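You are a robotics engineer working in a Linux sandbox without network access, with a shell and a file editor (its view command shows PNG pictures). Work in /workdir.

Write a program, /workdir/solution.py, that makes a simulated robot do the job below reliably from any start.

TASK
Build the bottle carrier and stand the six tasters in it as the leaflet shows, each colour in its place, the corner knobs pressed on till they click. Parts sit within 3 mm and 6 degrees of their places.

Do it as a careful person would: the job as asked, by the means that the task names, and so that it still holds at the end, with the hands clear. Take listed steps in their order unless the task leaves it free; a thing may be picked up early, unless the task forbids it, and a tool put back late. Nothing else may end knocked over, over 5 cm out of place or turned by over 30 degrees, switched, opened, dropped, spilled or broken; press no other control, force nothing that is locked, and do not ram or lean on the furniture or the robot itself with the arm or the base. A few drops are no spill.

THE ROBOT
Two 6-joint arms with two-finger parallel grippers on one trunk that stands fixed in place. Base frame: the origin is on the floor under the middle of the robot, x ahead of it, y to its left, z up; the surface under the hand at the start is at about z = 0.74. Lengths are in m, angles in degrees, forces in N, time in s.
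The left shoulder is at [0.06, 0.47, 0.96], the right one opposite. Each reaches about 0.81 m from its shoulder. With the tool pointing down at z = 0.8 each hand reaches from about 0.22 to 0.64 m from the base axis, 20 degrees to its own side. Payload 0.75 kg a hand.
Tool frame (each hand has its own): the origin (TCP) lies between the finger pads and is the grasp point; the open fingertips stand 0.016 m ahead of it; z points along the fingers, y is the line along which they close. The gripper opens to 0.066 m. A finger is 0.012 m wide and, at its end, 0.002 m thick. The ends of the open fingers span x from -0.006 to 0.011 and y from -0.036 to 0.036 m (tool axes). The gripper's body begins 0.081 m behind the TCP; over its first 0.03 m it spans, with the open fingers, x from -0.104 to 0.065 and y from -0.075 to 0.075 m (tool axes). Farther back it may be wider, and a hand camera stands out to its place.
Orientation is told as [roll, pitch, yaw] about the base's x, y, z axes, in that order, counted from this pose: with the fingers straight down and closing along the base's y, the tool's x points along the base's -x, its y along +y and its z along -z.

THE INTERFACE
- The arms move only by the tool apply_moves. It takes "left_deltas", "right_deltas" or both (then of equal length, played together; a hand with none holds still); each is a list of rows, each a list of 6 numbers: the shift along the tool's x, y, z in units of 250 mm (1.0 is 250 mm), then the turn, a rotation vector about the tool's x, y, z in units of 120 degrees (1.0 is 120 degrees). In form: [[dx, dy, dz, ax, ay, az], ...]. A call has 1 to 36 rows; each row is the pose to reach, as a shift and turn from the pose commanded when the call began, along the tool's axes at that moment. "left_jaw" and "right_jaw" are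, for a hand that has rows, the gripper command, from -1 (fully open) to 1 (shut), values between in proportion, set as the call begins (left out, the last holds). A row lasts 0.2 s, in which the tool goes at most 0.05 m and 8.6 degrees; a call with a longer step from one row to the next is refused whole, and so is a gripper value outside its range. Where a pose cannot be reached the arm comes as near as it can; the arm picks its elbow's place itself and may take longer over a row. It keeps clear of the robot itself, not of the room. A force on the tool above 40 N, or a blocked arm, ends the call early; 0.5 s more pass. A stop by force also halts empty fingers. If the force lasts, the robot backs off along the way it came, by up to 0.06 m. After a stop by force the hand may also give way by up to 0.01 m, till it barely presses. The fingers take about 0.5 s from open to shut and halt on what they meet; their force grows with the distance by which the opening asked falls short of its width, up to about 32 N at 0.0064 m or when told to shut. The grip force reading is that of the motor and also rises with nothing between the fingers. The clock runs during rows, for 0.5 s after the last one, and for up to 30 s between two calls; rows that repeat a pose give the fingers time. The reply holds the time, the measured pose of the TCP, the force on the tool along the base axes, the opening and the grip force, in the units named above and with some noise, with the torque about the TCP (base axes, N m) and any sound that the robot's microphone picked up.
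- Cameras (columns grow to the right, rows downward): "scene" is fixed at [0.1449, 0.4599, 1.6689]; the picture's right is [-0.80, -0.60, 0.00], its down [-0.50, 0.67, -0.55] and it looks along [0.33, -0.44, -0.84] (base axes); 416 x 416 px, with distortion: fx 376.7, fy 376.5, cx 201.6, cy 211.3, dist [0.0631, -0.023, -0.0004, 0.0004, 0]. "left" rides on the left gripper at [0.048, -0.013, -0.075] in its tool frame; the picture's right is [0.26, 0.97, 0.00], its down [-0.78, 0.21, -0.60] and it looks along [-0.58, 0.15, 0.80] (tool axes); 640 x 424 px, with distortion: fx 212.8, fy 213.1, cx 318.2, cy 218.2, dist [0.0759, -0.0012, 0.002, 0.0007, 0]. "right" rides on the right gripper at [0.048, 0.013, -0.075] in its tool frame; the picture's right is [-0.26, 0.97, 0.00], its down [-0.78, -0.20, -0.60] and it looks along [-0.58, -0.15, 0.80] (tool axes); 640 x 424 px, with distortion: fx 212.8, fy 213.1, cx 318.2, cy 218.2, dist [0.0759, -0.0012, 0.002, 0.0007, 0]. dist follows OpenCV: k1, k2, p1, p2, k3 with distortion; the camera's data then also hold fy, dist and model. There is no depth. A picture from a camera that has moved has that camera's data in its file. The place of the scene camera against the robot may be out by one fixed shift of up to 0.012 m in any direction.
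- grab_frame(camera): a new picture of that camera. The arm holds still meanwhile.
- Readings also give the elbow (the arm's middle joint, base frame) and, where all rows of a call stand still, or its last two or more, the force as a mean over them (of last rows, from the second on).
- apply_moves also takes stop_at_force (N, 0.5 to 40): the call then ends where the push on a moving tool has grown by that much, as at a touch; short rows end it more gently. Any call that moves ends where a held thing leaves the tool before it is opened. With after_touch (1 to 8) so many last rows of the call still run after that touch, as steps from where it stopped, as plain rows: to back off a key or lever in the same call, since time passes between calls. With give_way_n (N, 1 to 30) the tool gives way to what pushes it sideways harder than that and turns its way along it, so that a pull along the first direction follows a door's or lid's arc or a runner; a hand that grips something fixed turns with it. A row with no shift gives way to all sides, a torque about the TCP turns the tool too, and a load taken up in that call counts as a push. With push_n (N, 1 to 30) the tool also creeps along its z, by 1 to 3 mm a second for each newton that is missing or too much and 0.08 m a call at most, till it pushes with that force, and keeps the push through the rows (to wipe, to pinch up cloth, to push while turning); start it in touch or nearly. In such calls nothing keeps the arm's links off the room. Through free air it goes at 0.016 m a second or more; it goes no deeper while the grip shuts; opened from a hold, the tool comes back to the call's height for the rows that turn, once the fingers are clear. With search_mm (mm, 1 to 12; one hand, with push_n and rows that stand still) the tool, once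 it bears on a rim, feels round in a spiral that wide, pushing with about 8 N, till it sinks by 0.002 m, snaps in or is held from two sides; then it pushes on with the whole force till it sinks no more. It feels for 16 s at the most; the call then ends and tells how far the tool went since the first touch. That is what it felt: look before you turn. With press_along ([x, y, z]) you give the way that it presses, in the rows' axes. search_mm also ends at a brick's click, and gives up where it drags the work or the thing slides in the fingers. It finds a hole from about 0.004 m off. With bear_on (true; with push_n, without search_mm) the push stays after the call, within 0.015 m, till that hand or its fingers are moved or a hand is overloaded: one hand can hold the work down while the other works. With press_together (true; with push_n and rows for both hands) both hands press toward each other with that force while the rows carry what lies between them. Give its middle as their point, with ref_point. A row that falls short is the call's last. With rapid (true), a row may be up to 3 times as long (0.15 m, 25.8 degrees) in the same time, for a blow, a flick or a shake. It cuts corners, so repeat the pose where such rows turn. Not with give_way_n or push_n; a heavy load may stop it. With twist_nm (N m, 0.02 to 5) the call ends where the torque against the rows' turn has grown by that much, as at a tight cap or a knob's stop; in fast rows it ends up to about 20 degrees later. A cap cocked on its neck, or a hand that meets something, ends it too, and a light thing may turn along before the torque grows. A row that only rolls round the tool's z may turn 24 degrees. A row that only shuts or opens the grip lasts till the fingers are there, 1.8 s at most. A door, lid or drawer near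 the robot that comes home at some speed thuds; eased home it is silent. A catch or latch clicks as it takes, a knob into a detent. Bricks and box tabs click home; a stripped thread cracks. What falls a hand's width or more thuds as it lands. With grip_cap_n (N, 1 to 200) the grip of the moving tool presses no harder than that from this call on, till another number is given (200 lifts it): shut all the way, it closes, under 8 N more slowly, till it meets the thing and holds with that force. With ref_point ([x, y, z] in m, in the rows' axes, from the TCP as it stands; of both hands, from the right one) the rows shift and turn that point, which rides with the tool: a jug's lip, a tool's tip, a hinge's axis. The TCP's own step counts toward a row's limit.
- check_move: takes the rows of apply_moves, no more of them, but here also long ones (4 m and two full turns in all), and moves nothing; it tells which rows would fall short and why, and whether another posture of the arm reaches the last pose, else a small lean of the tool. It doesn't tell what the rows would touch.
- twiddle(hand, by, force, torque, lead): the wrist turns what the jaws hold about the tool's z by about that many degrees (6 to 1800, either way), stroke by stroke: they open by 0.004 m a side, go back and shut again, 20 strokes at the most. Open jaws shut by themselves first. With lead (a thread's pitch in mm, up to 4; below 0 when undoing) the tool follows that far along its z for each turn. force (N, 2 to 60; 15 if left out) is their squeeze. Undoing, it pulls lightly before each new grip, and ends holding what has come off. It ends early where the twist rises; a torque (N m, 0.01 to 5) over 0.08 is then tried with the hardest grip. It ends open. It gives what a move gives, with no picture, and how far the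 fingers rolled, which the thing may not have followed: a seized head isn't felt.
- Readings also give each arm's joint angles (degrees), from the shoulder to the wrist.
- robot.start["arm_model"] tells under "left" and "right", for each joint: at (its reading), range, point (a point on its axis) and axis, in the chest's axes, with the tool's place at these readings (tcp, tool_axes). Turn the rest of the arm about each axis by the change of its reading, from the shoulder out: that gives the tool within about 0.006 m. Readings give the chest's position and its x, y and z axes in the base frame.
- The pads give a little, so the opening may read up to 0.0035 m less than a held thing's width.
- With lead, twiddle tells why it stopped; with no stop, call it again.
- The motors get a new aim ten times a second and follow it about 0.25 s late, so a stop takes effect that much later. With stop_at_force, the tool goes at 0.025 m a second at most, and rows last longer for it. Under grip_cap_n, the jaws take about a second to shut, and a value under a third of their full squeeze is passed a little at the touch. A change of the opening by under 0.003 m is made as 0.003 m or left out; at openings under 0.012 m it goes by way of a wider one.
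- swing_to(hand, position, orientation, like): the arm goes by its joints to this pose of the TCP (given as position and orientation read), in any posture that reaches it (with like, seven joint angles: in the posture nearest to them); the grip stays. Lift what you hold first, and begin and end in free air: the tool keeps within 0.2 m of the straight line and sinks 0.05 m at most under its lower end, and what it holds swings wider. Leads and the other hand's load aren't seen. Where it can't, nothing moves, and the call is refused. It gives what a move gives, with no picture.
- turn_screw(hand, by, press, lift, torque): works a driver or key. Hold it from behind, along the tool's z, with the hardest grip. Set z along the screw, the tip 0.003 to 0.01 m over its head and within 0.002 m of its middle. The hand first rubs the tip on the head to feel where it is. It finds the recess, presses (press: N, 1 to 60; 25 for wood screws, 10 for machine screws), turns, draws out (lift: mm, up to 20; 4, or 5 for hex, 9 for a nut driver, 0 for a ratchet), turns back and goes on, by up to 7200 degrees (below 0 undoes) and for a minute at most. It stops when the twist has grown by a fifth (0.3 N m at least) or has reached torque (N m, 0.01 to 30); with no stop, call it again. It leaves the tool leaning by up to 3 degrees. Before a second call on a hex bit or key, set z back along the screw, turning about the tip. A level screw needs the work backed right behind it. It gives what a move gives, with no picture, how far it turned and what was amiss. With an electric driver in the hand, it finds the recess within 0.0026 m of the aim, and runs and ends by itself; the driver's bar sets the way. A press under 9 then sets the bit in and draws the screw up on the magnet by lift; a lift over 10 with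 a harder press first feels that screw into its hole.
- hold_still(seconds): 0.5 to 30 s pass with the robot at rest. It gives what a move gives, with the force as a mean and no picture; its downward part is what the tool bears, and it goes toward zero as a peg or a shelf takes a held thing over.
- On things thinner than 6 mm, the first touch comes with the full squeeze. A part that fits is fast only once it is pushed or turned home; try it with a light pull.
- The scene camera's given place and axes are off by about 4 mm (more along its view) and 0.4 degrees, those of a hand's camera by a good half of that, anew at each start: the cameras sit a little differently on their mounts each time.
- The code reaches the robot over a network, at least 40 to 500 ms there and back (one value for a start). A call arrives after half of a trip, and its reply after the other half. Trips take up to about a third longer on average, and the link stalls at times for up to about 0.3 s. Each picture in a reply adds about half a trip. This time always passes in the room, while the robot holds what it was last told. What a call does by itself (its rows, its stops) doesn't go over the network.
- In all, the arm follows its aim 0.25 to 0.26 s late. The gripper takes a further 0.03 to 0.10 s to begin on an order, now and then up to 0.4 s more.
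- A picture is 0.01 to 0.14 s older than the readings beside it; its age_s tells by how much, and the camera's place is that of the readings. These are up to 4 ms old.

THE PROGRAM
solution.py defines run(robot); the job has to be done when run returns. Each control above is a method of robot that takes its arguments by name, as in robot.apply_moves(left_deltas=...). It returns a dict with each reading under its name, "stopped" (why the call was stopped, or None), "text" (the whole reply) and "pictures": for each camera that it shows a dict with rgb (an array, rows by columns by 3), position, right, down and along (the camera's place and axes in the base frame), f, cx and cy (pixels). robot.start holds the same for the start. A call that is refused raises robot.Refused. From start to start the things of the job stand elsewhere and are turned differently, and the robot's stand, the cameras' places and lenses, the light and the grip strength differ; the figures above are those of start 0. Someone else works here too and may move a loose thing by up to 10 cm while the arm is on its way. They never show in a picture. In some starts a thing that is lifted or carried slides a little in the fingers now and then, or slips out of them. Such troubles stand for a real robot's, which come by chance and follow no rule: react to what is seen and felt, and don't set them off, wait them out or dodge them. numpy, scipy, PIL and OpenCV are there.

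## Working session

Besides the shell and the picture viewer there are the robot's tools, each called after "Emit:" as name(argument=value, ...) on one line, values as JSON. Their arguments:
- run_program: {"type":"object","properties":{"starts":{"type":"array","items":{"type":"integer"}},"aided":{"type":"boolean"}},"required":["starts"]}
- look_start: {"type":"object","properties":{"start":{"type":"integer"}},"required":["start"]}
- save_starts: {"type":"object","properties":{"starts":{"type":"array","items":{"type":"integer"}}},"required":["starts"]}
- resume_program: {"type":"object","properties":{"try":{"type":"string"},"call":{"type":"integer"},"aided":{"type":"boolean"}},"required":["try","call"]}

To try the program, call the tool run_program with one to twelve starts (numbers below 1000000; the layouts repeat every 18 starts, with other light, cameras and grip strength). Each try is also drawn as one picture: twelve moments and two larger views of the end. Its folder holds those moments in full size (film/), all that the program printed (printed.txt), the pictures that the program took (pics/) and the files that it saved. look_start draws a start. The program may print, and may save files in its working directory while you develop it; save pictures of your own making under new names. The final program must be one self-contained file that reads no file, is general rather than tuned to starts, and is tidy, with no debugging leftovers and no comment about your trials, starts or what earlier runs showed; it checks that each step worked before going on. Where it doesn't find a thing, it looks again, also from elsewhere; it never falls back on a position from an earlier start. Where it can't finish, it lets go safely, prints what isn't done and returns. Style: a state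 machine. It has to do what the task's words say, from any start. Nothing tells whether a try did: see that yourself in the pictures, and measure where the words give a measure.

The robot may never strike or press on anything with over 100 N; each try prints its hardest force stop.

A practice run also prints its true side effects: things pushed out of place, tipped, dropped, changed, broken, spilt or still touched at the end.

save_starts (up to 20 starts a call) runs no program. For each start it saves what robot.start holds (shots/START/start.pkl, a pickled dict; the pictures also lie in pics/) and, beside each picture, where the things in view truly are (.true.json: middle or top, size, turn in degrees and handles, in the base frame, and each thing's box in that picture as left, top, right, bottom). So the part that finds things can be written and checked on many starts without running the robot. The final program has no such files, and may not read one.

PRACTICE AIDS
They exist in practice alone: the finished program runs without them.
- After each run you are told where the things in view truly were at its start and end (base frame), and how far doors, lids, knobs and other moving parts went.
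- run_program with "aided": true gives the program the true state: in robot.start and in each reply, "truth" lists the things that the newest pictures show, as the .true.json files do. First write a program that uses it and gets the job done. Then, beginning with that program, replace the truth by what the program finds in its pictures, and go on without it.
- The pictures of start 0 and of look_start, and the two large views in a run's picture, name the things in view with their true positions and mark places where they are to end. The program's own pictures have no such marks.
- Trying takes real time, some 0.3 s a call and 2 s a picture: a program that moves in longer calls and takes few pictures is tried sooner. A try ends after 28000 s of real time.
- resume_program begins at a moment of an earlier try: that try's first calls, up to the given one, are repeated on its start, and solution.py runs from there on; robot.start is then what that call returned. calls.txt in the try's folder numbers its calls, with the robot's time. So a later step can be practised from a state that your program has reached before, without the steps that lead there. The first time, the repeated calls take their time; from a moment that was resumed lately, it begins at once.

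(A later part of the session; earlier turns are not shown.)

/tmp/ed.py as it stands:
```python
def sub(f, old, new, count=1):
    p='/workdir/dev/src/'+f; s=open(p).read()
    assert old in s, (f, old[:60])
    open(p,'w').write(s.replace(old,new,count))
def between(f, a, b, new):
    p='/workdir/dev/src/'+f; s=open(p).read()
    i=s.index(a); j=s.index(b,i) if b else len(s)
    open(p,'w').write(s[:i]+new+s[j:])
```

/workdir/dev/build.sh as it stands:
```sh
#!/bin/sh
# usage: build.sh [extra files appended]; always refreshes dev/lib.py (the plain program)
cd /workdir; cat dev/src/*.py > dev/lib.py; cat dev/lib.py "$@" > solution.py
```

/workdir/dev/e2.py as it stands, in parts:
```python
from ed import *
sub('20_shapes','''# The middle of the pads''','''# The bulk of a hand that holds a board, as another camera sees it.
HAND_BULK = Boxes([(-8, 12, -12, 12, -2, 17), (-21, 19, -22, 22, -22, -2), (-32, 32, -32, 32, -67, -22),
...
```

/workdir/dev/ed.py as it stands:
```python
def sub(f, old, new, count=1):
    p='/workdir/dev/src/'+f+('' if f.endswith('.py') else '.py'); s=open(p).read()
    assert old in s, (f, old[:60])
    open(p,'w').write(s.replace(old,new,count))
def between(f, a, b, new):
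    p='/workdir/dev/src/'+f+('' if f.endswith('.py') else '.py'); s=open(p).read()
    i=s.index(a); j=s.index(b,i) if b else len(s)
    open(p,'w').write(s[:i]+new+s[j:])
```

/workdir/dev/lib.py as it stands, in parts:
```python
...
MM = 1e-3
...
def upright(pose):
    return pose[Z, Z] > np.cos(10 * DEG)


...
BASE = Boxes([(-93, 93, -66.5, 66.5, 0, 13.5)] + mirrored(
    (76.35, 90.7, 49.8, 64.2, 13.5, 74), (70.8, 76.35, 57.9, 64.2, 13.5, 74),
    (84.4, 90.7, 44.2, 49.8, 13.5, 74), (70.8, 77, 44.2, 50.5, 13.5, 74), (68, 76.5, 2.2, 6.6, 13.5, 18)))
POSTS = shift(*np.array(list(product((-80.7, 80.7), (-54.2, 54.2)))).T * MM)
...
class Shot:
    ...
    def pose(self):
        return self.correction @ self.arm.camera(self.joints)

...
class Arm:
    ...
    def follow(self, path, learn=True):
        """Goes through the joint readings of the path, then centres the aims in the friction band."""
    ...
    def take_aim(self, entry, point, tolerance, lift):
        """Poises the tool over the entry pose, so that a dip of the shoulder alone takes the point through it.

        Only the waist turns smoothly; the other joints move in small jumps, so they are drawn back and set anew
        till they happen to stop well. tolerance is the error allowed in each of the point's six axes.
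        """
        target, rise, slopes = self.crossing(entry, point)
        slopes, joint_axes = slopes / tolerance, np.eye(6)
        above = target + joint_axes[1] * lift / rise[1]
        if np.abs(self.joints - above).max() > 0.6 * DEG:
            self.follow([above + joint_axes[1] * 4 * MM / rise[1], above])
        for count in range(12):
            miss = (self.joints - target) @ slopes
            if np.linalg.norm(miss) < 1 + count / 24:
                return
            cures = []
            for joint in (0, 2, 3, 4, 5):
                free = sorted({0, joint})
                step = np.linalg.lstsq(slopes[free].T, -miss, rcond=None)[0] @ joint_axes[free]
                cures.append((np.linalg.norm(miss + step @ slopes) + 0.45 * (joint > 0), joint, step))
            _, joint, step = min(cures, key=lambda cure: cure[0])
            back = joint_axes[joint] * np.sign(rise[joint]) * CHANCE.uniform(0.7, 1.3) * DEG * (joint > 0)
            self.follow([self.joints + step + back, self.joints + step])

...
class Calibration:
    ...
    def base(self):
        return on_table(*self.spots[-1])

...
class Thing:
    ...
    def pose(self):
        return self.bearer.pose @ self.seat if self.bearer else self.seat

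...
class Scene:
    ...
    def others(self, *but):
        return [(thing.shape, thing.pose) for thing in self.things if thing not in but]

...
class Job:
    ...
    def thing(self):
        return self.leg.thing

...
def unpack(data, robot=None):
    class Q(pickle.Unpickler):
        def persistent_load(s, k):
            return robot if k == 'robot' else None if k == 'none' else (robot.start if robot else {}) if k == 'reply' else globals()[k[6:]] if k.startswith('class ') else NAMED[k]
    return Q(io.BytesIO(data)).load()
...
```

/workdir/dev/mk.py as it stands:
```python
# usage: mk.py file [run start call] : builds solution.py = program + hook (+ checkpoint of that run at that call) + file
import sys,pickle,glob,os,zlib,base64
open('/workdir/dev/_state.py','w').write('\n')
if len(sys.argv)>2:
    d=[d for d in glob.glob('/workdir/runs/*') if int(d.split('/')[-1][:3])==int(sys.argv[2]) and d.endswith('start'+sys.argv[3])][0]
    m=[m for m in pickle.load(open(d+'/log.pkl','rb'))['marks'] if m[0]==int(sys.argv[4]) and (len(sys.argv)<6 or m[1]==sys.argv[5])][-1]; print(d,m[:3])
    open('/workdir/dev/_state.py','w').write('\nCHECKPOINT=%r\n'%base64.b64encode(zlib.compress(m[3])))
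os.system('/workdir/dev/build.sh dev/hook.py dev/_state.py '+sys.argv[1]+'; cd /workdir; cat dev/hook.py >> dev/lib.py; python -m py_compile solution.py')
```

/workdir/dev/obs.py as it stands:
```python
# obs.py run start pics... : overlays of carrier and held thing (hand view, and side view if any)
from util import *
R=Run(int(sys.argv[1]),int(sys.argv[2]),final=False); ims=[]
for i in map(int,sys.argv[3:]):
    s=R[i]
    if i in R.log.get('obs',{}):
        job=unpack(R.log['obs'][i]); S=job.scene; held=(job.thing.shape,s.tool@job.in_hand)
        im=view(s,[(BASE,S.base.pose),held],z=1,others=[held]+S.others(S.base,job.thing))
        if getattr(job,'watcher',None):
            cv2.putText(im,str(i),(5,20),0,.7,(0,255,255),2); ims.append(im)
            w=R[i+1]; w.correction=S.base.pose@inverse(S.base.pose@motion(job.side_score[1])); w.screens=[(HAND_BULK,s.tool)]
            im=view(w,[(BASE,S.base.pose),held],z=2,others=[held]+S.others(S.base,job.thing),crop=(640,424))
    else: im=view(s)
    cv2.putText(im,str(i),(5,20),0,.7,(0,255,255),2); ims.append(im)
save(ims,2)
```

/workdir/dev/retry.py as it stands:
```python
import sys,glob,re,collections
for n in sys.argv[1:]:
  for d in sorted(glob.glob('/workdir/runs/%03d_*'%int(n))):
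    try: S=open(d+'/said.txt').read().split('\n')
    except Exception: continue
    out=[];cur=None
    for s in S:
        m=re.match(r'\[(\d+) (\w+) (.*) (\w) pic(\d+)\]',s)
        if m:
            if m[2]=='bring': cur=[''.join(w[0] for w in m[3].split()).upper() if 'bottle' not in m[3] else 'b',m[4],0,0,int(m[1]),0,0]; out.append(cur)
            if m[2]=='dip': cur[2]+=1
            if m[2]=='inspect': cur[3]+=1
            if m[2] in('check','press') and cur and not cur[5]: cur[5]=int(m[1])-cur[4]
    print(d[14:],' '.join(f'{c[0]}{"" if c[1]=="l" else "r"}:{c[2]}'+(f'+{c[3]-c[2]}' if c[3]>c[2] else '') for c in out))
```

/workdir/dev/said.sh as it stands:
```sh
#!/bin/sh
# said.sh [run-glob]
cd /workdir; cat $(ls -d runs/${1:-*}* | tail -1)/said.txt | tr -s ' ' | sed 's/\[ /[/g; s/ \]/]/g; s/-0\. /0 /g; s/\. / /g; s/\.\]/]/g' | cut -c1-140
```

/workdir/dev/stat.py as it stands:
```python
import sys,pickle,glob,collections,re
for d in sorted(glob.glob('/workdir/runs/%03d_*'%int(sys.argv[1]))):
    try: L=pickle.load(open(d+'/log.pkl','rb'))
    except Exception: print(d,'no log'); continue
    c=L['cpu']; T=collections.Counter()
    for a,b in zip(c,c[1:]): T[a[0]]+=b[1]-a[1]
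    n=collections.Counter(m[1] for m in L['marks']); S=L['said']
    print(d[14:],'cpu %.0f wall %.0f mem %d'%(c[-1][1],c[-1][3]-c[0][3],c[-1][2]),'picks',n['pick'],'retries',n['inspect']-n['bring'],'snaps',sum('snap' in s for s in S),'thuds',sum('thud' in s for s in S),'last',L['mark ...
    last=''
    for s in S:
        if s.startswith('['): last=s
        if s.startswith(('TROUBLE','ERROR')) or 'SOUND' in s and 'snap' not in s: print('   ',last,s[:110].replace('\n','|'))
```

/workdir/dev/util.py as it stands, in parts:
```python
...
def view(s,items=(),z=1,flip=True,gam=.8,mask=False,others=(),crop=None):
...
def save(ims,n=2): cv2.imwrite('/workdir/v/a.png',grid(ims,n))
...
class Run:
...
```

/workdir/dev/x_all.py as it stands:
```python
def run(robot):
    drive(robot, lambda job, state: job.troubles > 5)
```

View /workdir/v/a.png

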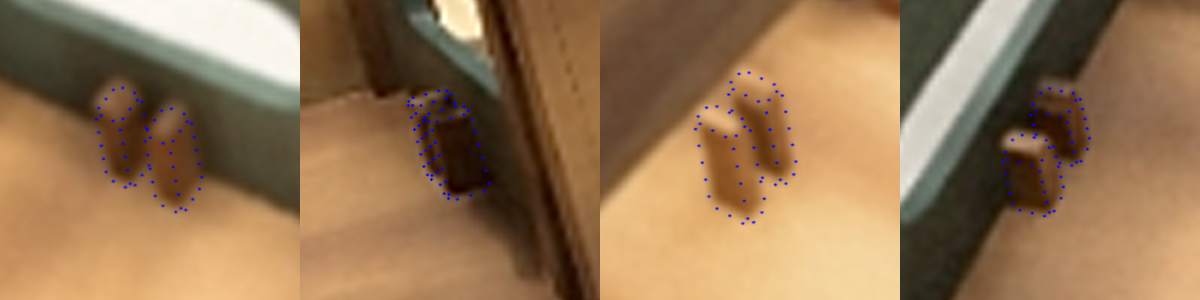

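```bash
cd /workdir/dev; python - <<'E'
from ed import *
sub('20_shapes','(68, 76.5, 2.2, 6.6, 13.5, 18)','(68, 76.5, 2.2, 6.6, 13.5, 27)')
sub('40_arm','self.follow([above + joint_axes[1] * 4 * MM / rise[1], above])','self.follow([above + joint_axes[1] * 4 * MM / rise[1], above], learn=False)')
sub('40_arm','self.follow([self.joints + step + back, self.joints + step])','self.follow([self.joints + step + back, self.joints + step], learn=False)')
E
cd /workdir; python dev/mk.py dev/x_all.py
```

```text
(no output)
```

Emit:
run_program(starts=[37,38,42,30,31], aided=true)

```text
start 37: the program ran to its end; ended at 2187 s after 929 calls; force stops 0; side effects: none; picture: runs/038_start37/film.png
truly, at the start (base frame, m): carrier base middle [0.396, 0.096, 0.782], turned 20.0 degrees; side slat middle [0.313, 0.336, 0.765], turned -78.0 degrees; side slat middle [0.348, 0.343, 0.765], turned -78.0 degrees; side slat middle [0.383, 0.351, 0.765], turned -78.0 degrees; side slat middle [0.419, 0.358, 0.765], turned -78.0 degrees; long divider middle [0.454, 0.365, 0.772], turned -78.0 degrees; short divider middle [0.489, 0.373, 0.772], turned -78.0 degrees; short divider middle [0.524, 0.38, 0.772], turned -78.0 degrees; end board middle [0.56, 0.387, 0.78], turned -78.0 degrees; end board middle [0.595, 0.395, 0.78], turned -78.0 degrees; berry taster bottle middle [0.497, -0.108, 0.798], turned 0.0 degrees; ginger taster bottle middle [0.308, -0.264, 0.788], turned -125.0 degrees; lime taster bottle middle [0.568, -0.29, 0.798], turned 174.0 degrees; lime taster bottle middle [0.423, -0.142, 0.798], turned -147.0 degrees; ginger taster bottle middle [0.66, -0.122, 0.762], turned 90.0 degrees; berry taster bottle middle [0.29, -0.091, 0.788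], turned -156.0 degrees
truly, at the end (base frame, m): carrier base middle [0.357, 0.049, 0.782], turned 6.0 degrees; side slat middle [0.352, 0.103, 0.769], turned 6.0 degrees; side slat middle [0.363, -0.005, 0.769], turned 6.0 degrees; side slat middle [0.352, 0.103, 0.799], turned 6.0 degrees; side slat middle [0.363, -0.005, 0.799], turned 6.0 degrees; long divider middle [0.357, 0.05, 0.776], turned 6.0 degrees; short divider middle [0.332, 0.047, 0.776], turned 96.0 degrees; short divider middle [0.383, 0.052, 0.776], turned 94.0 degrees; end board middle [0.278, 0.041, 0.784], turned -84.0 degrees; end board middle [0.438, 0.057, 0.784], turned 96.0 degrees; berry taster bottle middle [0.303, 0.069, 0.802], turned 45.0 degrees; ginger taster bottle middle [0.356, 0.077, 0.802], turned -80.0 degrees; lime taster bottle middle [0.309, 0.017, 0.802], turned 173.0 degrees; lime taster bottle middle [0.406, 0.08, 0.802], turned -103.0 degrees; ginger taster bottle middle [0.36, 0.022, 0.802], turned -173.0 degrees; berry taster bottle middle [0.411, 0.03, 0.802], turned 159.0 degrees

start 38: the program ran to its end; ended at 2547 s after 1072 calls; force stops 0; side effects: none; picture: runs/038_start38/film.png
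truly, at the start (base frame, m): carrier base middle [0.48, 0.04, 0.782], turned 159.0 degrees; side slat middle [0.3, 0.293, 0.765], turned -90.0 degrees; side slat middle [0.336, 0.293, 0.765], turned -90.0 degrees; side slat middle [0.372, 0.293, 0.765], turned -90.0 degrees; side slat middle [0.408, 0.293, 0.765], turned -90.0 degrees; long divider middle [0.444, 0.293, 0.772], turned -90.0 degrees; short divider middle [0.48, 0.293, 0.772], turned -90.0 degrees; short divider middle [0.516, 0.293, 0.772], turned -90.0 degrees; end board middle [0.552, 0.293, 0.78], turned -90.0 degrees; end board middle [0.588, 0.293, 0.78], turned -90.0 degrees; berry taster bottle middle [0.363, -0.409, 0.798], turned -154.0 degrees; ginger taster bottle middle [0.621, -0.429, 0.788], turned -2.0 degrees; lime taster bottle middle [0.441, -0.277, 0.798], turned 67.0 degrees; ginger taster bottle middle [0.606, -0.222, 0.788], turned -112.0 degrees; berry taster bottle middle [0.285, -0.421, 0.788], turned 76.0 degrees; corner knob middle [0.3, -0.212, 0.748], turned 25.0 degrees
truly, at the end (base frame, m): carrier base middle [0.363, 0.036, 0.782], turned -177.0 degrees; side slat middle [0.36, 0.089, 0.769], turned 3.0 degrees; side slat middle [0.365, -0.018, 0.769], turned 3.0 degrees; side slat middle [0.36, 0.09, 0.799], turned 3.0 degrees; side slat middle [0.365, -0.019, 0.799], turned 3.0 degrees; long divider middle [0.361, 0.035, 0.776], turned 3.0 degrees; short divider middle [0.388, 0.036, 0.776], turned 94.0 degrees; short divider middle [0.335, 0.034, 0.776], turned 96.0 degrees; end board middle [0.282, 0.032, 0.784], turned 93.0 degrees; end board middle [0.443, 0.04, 0.784], turned 93.0 degrees; berry taster bottle middle [0.307, 0.057, 0.802], turned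 -102.0 degrees; ginger taster bottle middle [0.36, 0.061, 0.802], turned -77.0 degrees; corner knob middle [0.282, -0.026, 0.823], turned 25.0 degrees; corner knob middle [0.443, 0.097, 0.824], turned -158.0 degrees; corner knob middle [0.276, 0.088, 0.823], turned -161.0 degrees; wide funnel middle [0.316, 0.46, 0.766], turned -90.0 degrees
press: the base isn't where it was

start 42: the program ran to its end; ended at 2110 s after 1005 calls; force stops 0; side effects: none; picture: runs/038_start42/film.png
truly, at the start (base frame, m): carrier base middle [0.473, 0.071, 0.782], turned 55.0 degrees; side slat middle [0.308, 0.323, 0.765], turned -81.0 degrees; side slat middle [0.344, 0.329, 0.765], turned -81.0 degrees; side slat middle [0.379, 0.335, 0.765], turned -81.0 degrees; side slat middle [0.415, 0.34, 0.765], turned -81.0 degrees; long divider middle [0.45, 0.346, 0.772], turned -81.0 degrees; short divider middle [0.486, 0.352, 0.772], turned -81.0 degrees; short divider middle [0.521, 0.357, 0.772], turned -81.0 degrees; end board middle [0.557, 0.363, 0.78], turned -81.0 degrees; end board middle [0.593, 0.369, 0.78], turned -81.0 degrees; berry taster bottle middle [0.579, -0.24, 0.798], turned -154.0 degrees; ginger taster bottle middle [0.41, -0.283, 0.798], turned -90.0 degrees; lime taster bottle middle [0.51, -0.31, 0.798], turned -168.0 degrees; lime taster bottle middle [0.305, -0.102, 0.788], turned -56.0 degrees; ginger taster bottle middle [0.397, -0.216, 0.798], turned 40.0 degrees; berry taster bottle middle [0.463, -0.215, 0.798], turned 0.0 degrees
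truly, at the end (base frame, m): carrier base middle [0.351, 0.042, 0.782], turned 69.0 degrees; side slat middle [0.3, 0.061, 0.769], turned -111.0 degrees; side slat middle [0.401, 0.022, 0.799], turned -111.0 degrees; side slat middle [0.3, 0.061, 0.799], turned -111.0 degrees; long divider middle [0.35, 0.041, 0.776], turned -111.0 degrees; short divider middle [0.36, 0.066, 0.776], turned -21.0 degrees; short divider middle [0.341, 0.017, 0.776], turned -20.0 degrees; end board middle [0.38, 0.117, 0.784], turned -21.0 degrees; end board middle [0.322, -0.033, 0.784], turned 159.0 degrees; berry taster bottle middle [0.394, 0.082, 0.802], turned -109.0 degrees; ginger taster bottle middle [0.325, 0.053, 0.802], turned -60.0 degrees; lime taster bottle middle [0.354, -0.018, 0.802], turned -169.0 degrees; lime taster bottle middle [0.346, 0.099, 0.802], turned 34.0 degrees; ginger taster bottle middle [0.375, 0.033, 0.802], turned -111.0 degrees; berry taster bottle middle [0.307, 0.003, 0.802], turned 0.0 degrees; corner knob middle [0.328, 0.141, 0.823], turned -23.0 degrees

start 30: the program ran to its end; ended at 953 s after 396 calls; force stops 0; side effects: carrier end1 is still touched; picture: runs/038_start30/film.png
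truly, at the start (base frame, m): carrier base middle [0.479, 0.083, 0.782], turned 66.0 degrees; side slat middle [0.394, 0.339, 0.765], turned -87.0 degrees; side slat middle [0.43, 0.341, 0.765], turned -87.0 degrees; side slat middle [0.466, 0.343, 0.765], turned -87.0 degrees; side slat middle [0.502, 0.344, 0.765], turned -87.0 degrees; long divider middle [0.538, 0.346, 0.772], turned -87.0 degrees; short divider middle [0.574, 0.348, 0.772], turned -87.0 degrees; short divider middle [0.61, 0.35, 0.772], turned -87.0 degrees; end board middle [0.646, 0.352, 0.78], turned -87.0 degrees; end board middle [0.682, 0.354, 0.78], turned -87.0 degrees; berry taster bottle middle [0.408, -0.107, 0.788], turned -49.0 degrees; ginger taster bottle middle [0.523, -0.307, 0.798], turned 154.0 degrees; lime taster bottle middle [0.715, -0.306, 0.788], turned -165.0 degrees; lime taster bottle middle [0.56, -0.181, 0.798], turned -176.0 degrees; ginger taster bottle middle [0.647, -0.215, 0.798], turned 97.0 degrees; berry taster bottle middle [0.394, -0.186, 0.788], turned -169.0 degrees
truly, at the end (base frame, m): carrier base middle [0.378, 0.065, 0.932], turned -134.0 degrees; side slat middle [0.391, 0.338, 0.765], turned -87.0 degrees; side slat middle [0.427, 0.34, 0.765], turned -87.0 degrees; side slat middle [0.463, 0.342, 0.765], turned -87.0 degrees; side slat middle [0.499, 0.344, 0.765], turned -87.0 degrees; long divider middle [0.535, 0.346, 0.772], turned -87.0 degrees; short divider middle [0.573, 0.348, 0.772], turned -87.0 degrees; short divider middle [0.607, 0.35, 0.772], turned -87.0 degrees; end board middle [0.322, 0.007, 0.922], turned -43.0 degrees; end board middle [0.432, 0.122, 0.953], turned 137.0 degrees; berry taster bottle middle [0.408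, -0.107, 0.788], turned -49.0 degrees; lime taster bottle middle [0.715, -0.306, 0.788], turned -165.0 degrees; lime taster bottle middle [0.56, -0.181, 0.798], turned -176.0 degrees; ginger taster bottle middle [0.647, -0.215, 0.798], turned 97.0 degrees; berry taster bottle middle [0.394, -0.186, 0.788], turned -169.0 degrees; corner knob middle [0.643, -0.147, 0.758], turned 24.0 degrees
inspect: the base isn't where it was
reroute: the base isn't where it was
reroute: the base isn't where it was
reroute: the base isn't where it was
reroute: the base isn't where it was
reroute: the base isn't where it was

start 31: the program ran to its end; ended at 2202 s after 965 calls; force stops 0; side effects: none; picture: runs/038_start31/film.png
truly, at the start (base frame, m): carrier base middle [0.409, 0.088, 0.782], turned 20.0 degrees; side slat middle [0.317, 0.32, 0.765], turned -85.0 degrees; side slat middle [0.353, 0.323, 0.765], turned -85.0 degrees; side slat middle [0.389, 0.326, 0.765], turned -85.0 degrees; side slat middle [0.425, 0.329, 0.765], turned -85.0 degrees; long divider middle [0.461, 0.333, 0.772], turned -85.0 degrees; short divider middle [0.496, 0.336, 0.772], turned -85.0 degrees; short divider middle [0.532, 0.339, 0.772], turned -85.0 degrees; end board middle [0.568, 0.342, 0.78], turned -85.0 degrees; end board middle [0.604, 0.346, 0.78], turned -85.0 degrees; berry taster bottle middle [0.641, -0.066, 0.78], turned 74.0 degrees; ginger taster bottle middle [0.661, -0.237, 0.762], turned -87.0 degrees; lime taster bottle middle [0.474, -0.156, 0.798], turned 28.0 degrees; lime taster bottle middle [0.517, -0.057, 0.798], turned -14.0 degrees; ginger taster bottle middle [0.283, -0.194, 0.788], turned -79.0 degrees; berry taster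 bottle middle [0.302, -0.26, 0.788], turned 172.0 degrees
truly, at the end (base frame, m): carrier base middle [0.359, 0.053, 0.782], turned 6.0 degrees; side slat middle [0.354, 0.107, 0.769], turned 6.0 degrees; side slat middle [0.364, -0.001, 0.769], turned 6.0 degrees; side slat middle [0.353, 0.107, 0.799], turned 6.0 degrees; side slat middle [0.364, -0.001, 0.799], turned 6.0 degrees; long divider middle [0.36, 0.053, 0.776], turned 6.0 degrees; short divider middle [0.333, 0.05, 0.776], turned 96.0 degrees; short divider middle [0.386, 0.056, 0.776], turned 97.0 degrees; end board middle [0.279, 0.045, 0.784], turned 96.0 degrees; end board middle [0.439, 0.061, 0.784], turned 96.0 degrees; berry taster bottle middle [0.414, 0.033, 0.802], turned 14.0 degrees; ginger taster bottle middle [0.36, 0.025, 0.802], turned 48.0 degrees; lime taster bottle middle [0.31, 0.024, 0.802], turned 28.0 degrees; lime taster bottle middle [0.407, 0.084, 0.802], turned 62.0 degrees; ginger taster bottle middle [0.357, 0.08, 0.802], turned -170.0 degrees; berry taster bottle middle [0.304, 0.074, 0.802], turned 80.0 degrees
set_down: the right arm didn't get there: stopped in row 4 (right hand): the held thing left the tool; the commanded pose is now the measured one
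```

```bash
cd /workdir/dev; python stat.py 38; python retry.py 38; ./said.sh 038_start30 | tail -62 | head -50
```

```text
038_start30 cpu 91 wall 495 mem 521 picks 6 retries 1 snaps 0 thuds 0 last recover 
    [374 inspect end board l pic128] TROUBLE inspect the base isn't where it was
    [376 reroute end board l pic129] TROUBLE reroute the base isn't where it was
    [381 reroute end board l pic130] TROUBLE reroute the base isn't where it was
    [385 reroute end board l pic131] TROUBLE reroute the base isn't where it was
    [389 reroute end board l pic132] TROUBLE reroute the base isn't where it was
    [393 reroute end board l pic133] TROUBLE reroute the base isn't where it was
038_start31 cpu 250 wall 1180 mem 638 picks 25 retries 0 snaps 4 thuds 0 last finish 
    [859 set_down red bottle r pic275] TROUBLE set_down the right arm didn't get there: stopped in row 4 (right hand): the held thing left the tool; 
038_start37 cpu 254 wall 1176 mem 637 picks 23 retries 2 snaps 4 thuds 0 last finish 
038_start38 cpu 259 wall 1359 mem 630 picks 22 retries 0 snaps 3 thuds 0 last finish 
    [805 press knob r pic256] TROUBLE press the base isn't where it was
038_start42 cpu 204 wall 1145 mem 643 picks 19 retries 9 snaps 4 thuds 0 last finish 
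038_start30 EB:1 EB:1 EB:1 EB:2 EB:1 EB:0+1
038_start31 EB:1 EB:1 S:1 S:1 S:1 S:1 LD:1 SD:1 SD:1 Kr:1 Kr:1 Kr:1 K:1 br:1 br:1 br:1 br:1 br:1 b:1
038_start37 EB:1 EB:1 S:1 S:1 S:1 S:3 LD:1 SD:1 SD:1 Kr:1 Kr:1 Kr:1 Kr:1 br:1 br:1 br:1 br:1 b:1 br:1
038_start38 EB:1 EB:1 S:1 S:1 Sr:1 S:1 S:1 S:1 LD:1 SD:1 SD:1 Kr:1 Kr:1 Kr:1 Kr:1 br:1 br:1 br:1 br:1 br:1 br:1
038_start42 EB:1 EB:1 S:2+1 S:2 S:1 S:6 LD:1 SD:1 SD:1 Kr:1 Kr:1 Kr:2 Kr:1 br:1 br:1 br:1 br:1 br:1 b:1
 find_again pic87 0.70 192 [0.9 0 1.8 0.7 -1.6 -0]
[245 bring end board l pic88]
[247 inspect end board l pic88]
 pic88 n249 [20.8 0.9 91 -0.2 2.3 0.2] W0.86 B0.91 [0.6 0.7 -0.4] H0.74 [-0.5 4.7 2.1] F 0.6 T dz-1 t3
[249 aim end board l pic90]
 pic90 n258 [-2.6 3.9 77.4 1.2 1.1 0.1] W0.82 B0.87 [-0.2 0.2 -0] H0.77 F -2.7 T dz0 t2
 pic92 n263 [-2.9 3 76.4 1.1 1 0] W0.83 B0.86 [0.3 -0.1 0] H0.73 F -2.2 T dz0 t2
[263 dip end board l pic94]
 pic94 n266 [-2.1 1.6 60.8 0.1 0.3 -0] W0.79 B0.88 [0.1 -0.2 -0] H0.79 F 2.8 T dz-0 t0
[266 inspect end board l pic96]
 pic96 n270 [22.2 0.4 85.5 0.1 0.1 -0.1] W0.87 B0.90 [-0.1 0 0] H0.79 F -1.3 T dz-1 t1
[270 aim end board l pic98]
 pic98 n285 [-1.9 3 78 0.8 0.9 -0] W0.82 B0.86 [-0.1 0.3 -0] H0.83 F -2.8 T dz-0 t2
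 pic100 n298 [-2.7 3.5 80.7 1.1 1.2 0] W0.83 B0.88 [-0.1 -0.1 0] H0.80 F -2.5 T dz-1 t2
[298 dip end board l pic102]
 pic102 n301 [0.4 -0.2 46.8 -0.3 -0.6 0.2] W0.75 B0.83 [0 -0.2 -0.1] H0.80 F 0.9 T dz0 t1
 pic104 n304 [0.1 -0.2 32.7 -0.4 0 -0.1] W0.79 B0.84 [0 -0.1 -0] H0.86 F -0.8 T dz1 t0
[304 lower end board l pic106]
 pic106 n307 [-0.1 -0.1 -0.7 -0.1 0.1 -0.1] W0.79 B0.82 [0.3 -0.2 -0] H0.59 F 0.1 T dz1 t0
[308 check end board l pic108]
 find_again pic109 0.98 169 [0 1.5 -4.2 -0.7 -0.1 -0.6]
[315 choose end board l pic110]
[315 pick end board l pic110]
 find_again pic110 0.79 76 [1.5 -3.3 -0.3 -0.4 -2.6 0]
 find_again pic111 0.68 78 [0.6 0 0.3 -0.7 -0.6 -0]
 find_again pic111 0.71 159 [-0.4 -0.8 -0.3 -1.5 0.7 -0]
[325 bring end board l pic112]
[327 inspect end board l pic112]
 pic112 n329 [18 6.2 90.4 0.2 3.1 0.4] W0.88 B0.91 [-2.3 0.6 -0.6] H0.69 [-1.5 5.7 2.7] F 0.5 T dz-1 t4
[329 aim end board l pic114]
 pic114 n338 [-3.3 2.5 74.4 1.1 1 -0.1] W0.79 B0.87 [-0.2 -0.4 -0] H0.76 F -0.3 T dz0 t3
 pic116 n347 [-1.9 3 75.3 1.2 0.7 -0.1] W0.79 B0.86 [0.2 0 0] H0.83 F -2.4 T dz-0 t2
[347 dip end board l pic118]
 pic118 n350 [0 -0.9 52.2 -0.6 -2.5 0.4] W0.72 B0.86 [-1.2 -1.1 -0.3] H0.72 [0.7 -0.3 -1.9] F -0.4 T dz1 t3
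 pic120 n353 [-0.2 -0.4 38.5 0.1 -0.4 -0.1] W0.75 B0.86 [0.1 0.1 0.1] H0.79 F -1.4 T dz-0 t1
[353 lower end board l pic122]
 pic122 n356 [-0.5 0 -0.3 -0.6 -0.4 -0] W0.89 B0.79 [0.3 0.3 0] H0.58 F 2.2 T dz0 t1
[357 check end board l pic124]
 find_again pic125 0.96 169 [-0.3 2 -4.4 -0.7 -0.1 -0.4]
[364 choose end board l pic126]
[364 pick end board l pic126]
 find_again pic126 0.62 99 [0.3 -1.3 -1.2 -6.8 -3.9 0]
 find_again pic127 0.65 94 [-1.2 1.1 1.3 1.9 0.1 0]
 find_again pic127 0.79 162 [2.4 -6.8 0.4 -1.4 0.6 0]
[372 bring end board l pic128]
[374 inspect end board l pic128]
TROUBLE inspect the base isn't where it was
[375 recover end board l pic129]
[376 reroute end board l pic129]
TROUBLE reroute the base isn't where it was
```

```bash
cd /workdir/dev; cat > chk.py <<'E'
# chk.py run start call : overlays for the check at that call
from util import *
R=Run(int(sys.argv[1]),int(sys.argv[2]),final=False); M=R.log['marks']; k=[i for i,m in enumerate(M) if m[0]==int(sys.argv[3]) and m[1]=='check'][0]
job=unpack(M[k][3])[0]; after=unpack(M[k+1][3])[0]; S=after.scene; ims=[]
for i in range(M[k][2],M[k+1][2]):
    ims.append(view(R[i],[(BASE,S.base.pose),(after.thing.shape,S.base.pose@job.goal),(after.thing.shape,after.thing.pose)],z=2,others=S.others(after.thing),crop=(640,520)))
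save(ims,2)
E
OMP_NUM_THREADS=1 python chk.py 38 30 308; ./said.sh 038_start38 | grep -A1 check | grep find_again | cut -c12-80; ./said.sh 038_start38 | grep -B14 -A22 TROUBLE
```

```text
 pic55 0.93 187 [-0.5 -0.6 -0.2 -0.3 0.2 -0.2]
 pic69 0.97 218 [-0.5 -0.1 0.3 -0.2 0.4 -0.1]
 pic83 0.99 228 [0.1 -1.2 -3 1.7 0.5 -0.1]
 pic99 0.98 229 [-0.4 -1.7 -3.3 2.2 0.3 0]
 pic115 0.84 330 [-0.5 -0.4 1.4 0.6 0.2 0.1]
 pic133 0.75 358 [-0.4 0 -1.3 1.4 0.4 -0.1]
 pic147 0.99 250 [0.4 -1.8 -3.1 1.3 0.1 0.1]
 pic163 0.98 251 [0 -1.4 -2.5 1.9 0.5 -0.3]
 pic177 0.84 390 [0.9 -0.5 -1.5 1.7 0 0.2]
 pic193 0.81 260 [0 -0.9 0.7 -0.6 0.3 0]
 pic211 0.79 206 [-0.6 -1.1 -0.1 -1 -0.9 0.7]
 pic220 0.81 177 [-0.4 -0.1 1.2 -0.9 0.4 -0]
 pic236 0.89 176 [-0.3 0 1.1 -0.1 0.8 0]
 pic245 0.84 174 [-0.1 -0.2 0.5 0.2 -0.3 -0]
 pic291 0.51 373 [-1.8 -0.7 0.1 0.9 -1.2 -0]
 pic300 0.59 353 [-1.9 -0.6 -0.1 0.2 -0.4 -0]
 pic309 0.58 359 [-0.9 0 -0.7 -0.2 -1.3 -0]
 pic318 0.56 329 [0.5 -0.2 0.2 1.5 -1.2 -0]
 pic331 0.55 333 [-0.9 -0.4 0.1 -0.8 0.9 0]
 pic342 0.60 323 [-0.6 2.7 -0.1 -0.2 0.8 -0]
[774 pick knob r pic250]
 find_again pic250 0.86 93 [0 0.2 0.7 0.2 -0.1 0]
 find_again pic251 0.90 82 [0.2 -0.2 -0.9 -0.1 0.9 0]
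 find_again pic251 0.90 175 [0.4 0.1 -0.2 0.4 -0.5 -0]
[785 bring knob r pic252]
[786 inspect knob r pic252]
 pic252 n789 [-0.6 -2.3 19.7 -0.4 1.9 0.2] B0.60 [-0.4 0.5 -0.3] H0.84 F -1.5 
[789 aim knob r pic253]
 pic253 n800 [0.5 0.3 14.3 -0.2 -0.4 0.2] B0.63 [0.3 0.1 -0.2] H0.78 F -0.3 
[800 dip knob r pic254]
 pic254 n802 [0.2 0.1 2.5 -0.1 0.7 0.4] B0.54 [-1.4 -1.9 -0.3] H0.62 F -0.7 
[802 lower knob r pic255]
 pic255 n804 [0.3 -0.3 2.3 -0.1 -0.3 -0.1] B0.57 [0.2 0.3 0] H0.70 F 2.5 
[805 press knob r pic256]
TROUBLE press the base isn't where it was
[808 recover knob r pic257]
[816 survey knob r pic257]
[852 take_stock knob r pic274]
[857 choose knob r pic276]
[857 pick red bottle r pic276]
 find_again pic276 0.81 243 [-2 -0.4 1.9 0.2 0.3 -0]
 find_again pic277 0.75 244 [0.1 -1 1.2 1.2 -0.3 -0]
 find_again pic277 0.71 487 [0 0.4 0.4 -0.5 0.1 -0]
[867 bring red bottle r pic278]
[868 inspect red bottle r pic278]
 pic278 n869 [0.2 -1.3 77.2 -0.2 -0.9 -0.1] B0.77 [-0.8 -0.4 -0] H0.76 [0.2 -6.5 -1.1] F -5.4 T dz-2 t1
[869 aim red bottle r pic279]
 pic279 n873 [3.5 0.9 75.1 0.5 -1.4 0] B0.76 [-0.1 0 0] H0.73 F -0.2 T dz-1 t1
[873 dip red bottle r pic280]
 pic280 n875 [-4 -2 49.1 -0.5 1.4 -0] B0.75 [0 -0.2 -0] H0.67 F -4.8 T dz-1 t3
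 pic281 n877 [-0.8 -1.1 34.4 -0.3 0.4 0] B0.75 [-0.1 0.2 0] H0.63 F -2.2 T dz-2 t2
[877 lower red bottle r pic282]
 pic282 n880 [3.7 1.3 2.3 0.1 -0.9 0.1] B0.68 [0.1 -0.4 -0] H0.40 F 4.6 T dz-1 t3
 pic283 n882 [1.4 2 7.9 0.3 -0.4 0.2] B0.68 [0 -0.2 0] H0.52 F -0.4 T dz-3 t2
 pic284 n885 [-0.7 0.5 2.8 -0.2 1.7 -0.3] B0.68 [0 -0.4 0] H0.57 [-2.2 0.4 2.6] F 2.1 T dz-2 t4
 pic285 n887 [-1.7 -1.7 2.5 -0.2 0.3 0.1] B0.71 [0 0.4 -0] H0.46 F -1.4 T dz-1 t2
 pic286 n890 [1.8 -0.6 2.4 0.1 -0.4 -0.1] B0.72 [0 0 0] H0.43 F 0.0 T dz-1 t3
```

View /workdir/v/a.png

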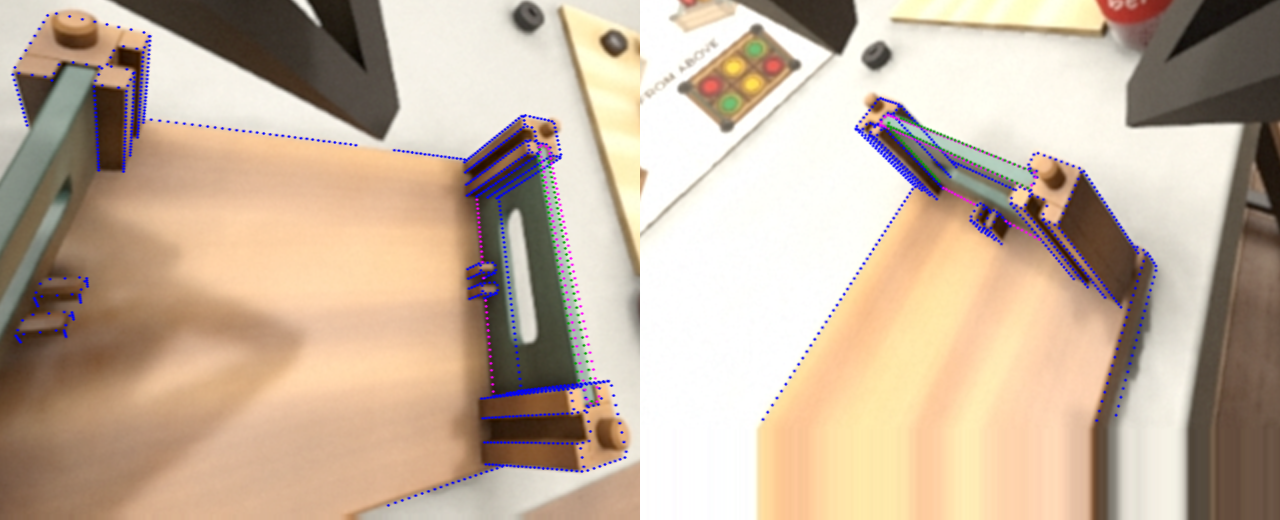

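```bash
cd /workdir/dev; ./said.sh 038_start31 | grep -B8 -A12 TROUBLE | cut -c1-110; ./said.sh 038_start42 | awk '/bring slat/{n++} n==4' | grep -v "^\[" | head -26 | cut -c1-125; cat > t_l.py <<'E'
from util import *
for n,st in ((38,31),(33,18),(33,27),(33,28),(36,22),(36,26),(36,29)):
    R=Run(n,st)
    for m,nx in zip(R.log['marks'],R.log['marks'][1:]):
        if nx[1]=='recover' and m[1] in('bring','set_down','pick'):
            j=unpack(m[3])[0]; print(n,st,m[:2],j.thing.name,j.leg.grip.width,upright(j.leg.start))
E
OMP_NUM_THREADS=1 python t_l.py
```

```text
[840 set_down red bottle r pic271]
 find_again pic272 0.77 278 [0.6 -3.2 -2.2 -0.3 -0.4 0]
[848 choose red bottle r pic273]
[848 pick red bottle r pic273]
 find_again pic273 0.76 236 [0.1 0.2 0 -0.7 -0.4 0]
 find_again pic274 0.69 239 [0.2 0.3 0.5 -0.2 0 -0]
 find_again pic274 0.67 474 [0.4 -0.1 -0.3 0.1 0.3 -0]
[859 set_down red bottle r pic275]
TROUBLE set_down the right arm didn't get there: stopped in row 4 (right hand): the held thing left the tool; 
[860 recover red bottle r pic275]
[870 survey red bottle r pic275]
[906 take_stock red bottle r pic292]
[911 choose red bottle r pic294]
[911 pick red bottle r pic294]
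 find_again pic294 0.72 236 [-0.3 -0.3 -0.1 0 0.6 0]
 find_again pic295 0.73 239 [0.3 -0.8 -0.4 0.7 -0.5 -0]
 find_again pic295 0.70 473 [0 -0.1 0 -0.1 -0.1 0]
[921 set_down red bottle r pic296]
 find_again pic297 0.74 277 [0.4 0.1 1.5 -1.1 -1.3 -0]
[930 choose red bottle r pic298]
[930 pick red bottle l pic298]
 pic136 n388 [20.9 0.3 52.7 -0.1 0.9 -0.6] W0.87 B0.82 [-0.2 1 0.3] H0.96 F -0.7 T dz1 t1
 pic138 n396 [2.2 3.2 42 1.3 -0.7 0.1] W0.87 B0.87 [-0.2 0.1 -0.2] H0.94 F -1.9 T dz1 t2
 pic140 n399 [0.4 -0.4 22.8 -0.3 -4 0.1] W0.91 B0.85 [-0.3 -1.4 -0] H0.81 [-0.1 2.5 -4.5] F -1.8 T dz-0 t4
 pic142 n403 [21.4 -0.3 51.6 -0.2 0.5 -0.6] W0.89 B0.73 [-0.7 -0.4 0.5] H0.94 F -1.9 T dz1 t0
 pic144 n414 [1.6 3 41.6 0.9 -0.9 0.3] W0.88 B0.83 [0 -0.1 -0] H0.94 F -2.7 T dz1 t2
 pic146 n417 [0 -0.1 25.6 -0.6 -4.8 0.3] W0.91 B0.84 [-0.1 -0.7 0] H0.88 [0 2.7 -5.3] F 1.3 T dz0 t5
 pic148 n421 [22 -2 54.1 -0.1 0 -0.4] W0.91 B0.78 [-0.6 0.1 0.1] H0.93 F -0.6 T dz1 t0
 pic150 n427 [2.9 2.9 42.5 0.8 -0.8 0.2] W0.91 B0.81 [-0.1 -0.1 -0] H0.94 F -0.6 T dz1 t2
 pic152 n430 [1.1 0.5 24.7 -0.6 -5.1 0.4] W0.90 B0.83 [0.3 -0.8 0.1] H0.88 [0 2.7 -5.4] F 1.6 T dz0 t5
 pic154 n434 [23.4 -0.4 54.1 0.1 -0.1 -0.6] W0.91 B0.73 [-0.9 0.5 0.2] H0.94 F -1.0 T dz1 t1
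 pic156 n443 [1.5 2.9 41.5 0.7 -0.9 0.2] W0.88 B0.78 [0.3 -0.1 -0] H0.95 F -2.1 T dz1 t2
 pic158 n446 [0.5 -0.1 25.4 -1 -4.8 0.6] W0.88 B0.79 [-0.1 -0.5 -0.3] H0.90 [-0.5 1.9 -5.3] F -1.4 T dz1 t5
 pic160 n450 [24.1 0.2 51.8 0.1 -0.1 -0.7] W0.89 B0.76 [-0.6 -0.1 0.2] H0.94 F -0.6 T dz1 t1
 pic162 n459 [1.7 2.8 39.4 0.5 -0.9 0.2] W0.88 B0.79 [0.2 -0.2 -0.1] H0.95 F -3.2 T dz2 t2
 pic164 n462 [-0.1 -0.4 25.2 -0.4 -2.2 0.1] W0.88 B0.77 [0.1 -0.5 -0] H0.92 [0.1 1.3 -2.5] F -0.1 T dz1 t2
 pic166 n466 [22.5 1.9 52.7 -0.4 0 -0.1] W0.89 B0.78 [-1.4 -0.6 0.2] H0.88 F -0.4 T dz1 t1
 pic168 n475 [1 3.7 40.6 0.7 -0.7 0.1] W0.89 B0.80 [0.1 -0.3 -0.1] H0.95 F -1.9 T dz1 t2
 pic170 n478 [-0.7 -0.3 22.4 -0.2 0.5 -0] W0.91 B0.76 [-0.4 -1.3 -0.3] H0.91 F 0.7 T dz1 t1
 pic172 n481 [-0.4 0.2 8 0.3 -0.2 -0.1] W0.90 B0.78 [0 -0.6 -0] H0.92 F -1.1 T dz1 t1
 pic174 n484 [0.4 0.2 -0.2 0.3 0.1 0] W0.89 B0.78 [0.1 -0.1 -0] H0.80 F 2.5 T dz1 t0
 find_again pic177 0.98 363 [0.1 -0.2 0.2 -1.2 0.3 0.1]
 find_again pic178 0.76 226 [0 -0.5 0.4 0.3 0.3 0]
 find_again pic179 0.88 244 [-0.1 -0.1 -0.5 0 0.2 -0]
 find_again pic179 0.84 465 [0.1 0 -0.1 0 0.2 0]
 pic180 n506 [23 -2.5 83.6 -0.3 0.1 -0.1] W0.85 B0.87 [-0.2 0.4 0.1] H0.77 F -0.4 T dz1 t0
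 pic182 n512 [1.7 2.9 72.6 1.1 -0.2 -0] W0.85 B0.84 [0 -0.3 -0.1] H0.83 F -1.8 T dz1 t2
38 31 (859, 'set_down') red bottle 0.044 False
33 18 (233, 'pick') slat 0.006 True
33 18 (678, 'pick') green bottle 0.026600000000000002 True
33 28 (527, 'pick') knob 0.028 True
33 28 (634, 'set_down') knob 0.028 False
36 22 (661, 'bring') red bottle 0.026600000000000002 True
36 22 (942, 'bring') red bottle 0.026600000000000002 True
36 26 (512, 'pick') knob 0.028 False
```

```bash
cd /workdir/dev; OMP_NUM_THREADS=1 python obs.py 38 42 146 152;  ./said.sh 033_start28 | grep -A2 "634 set_down" | cut -c1-150
```

```text
[634 set_down knob r pic185]
TROUBLE set_down the knob isn't where it was
[641 recover knob r pic187]
```

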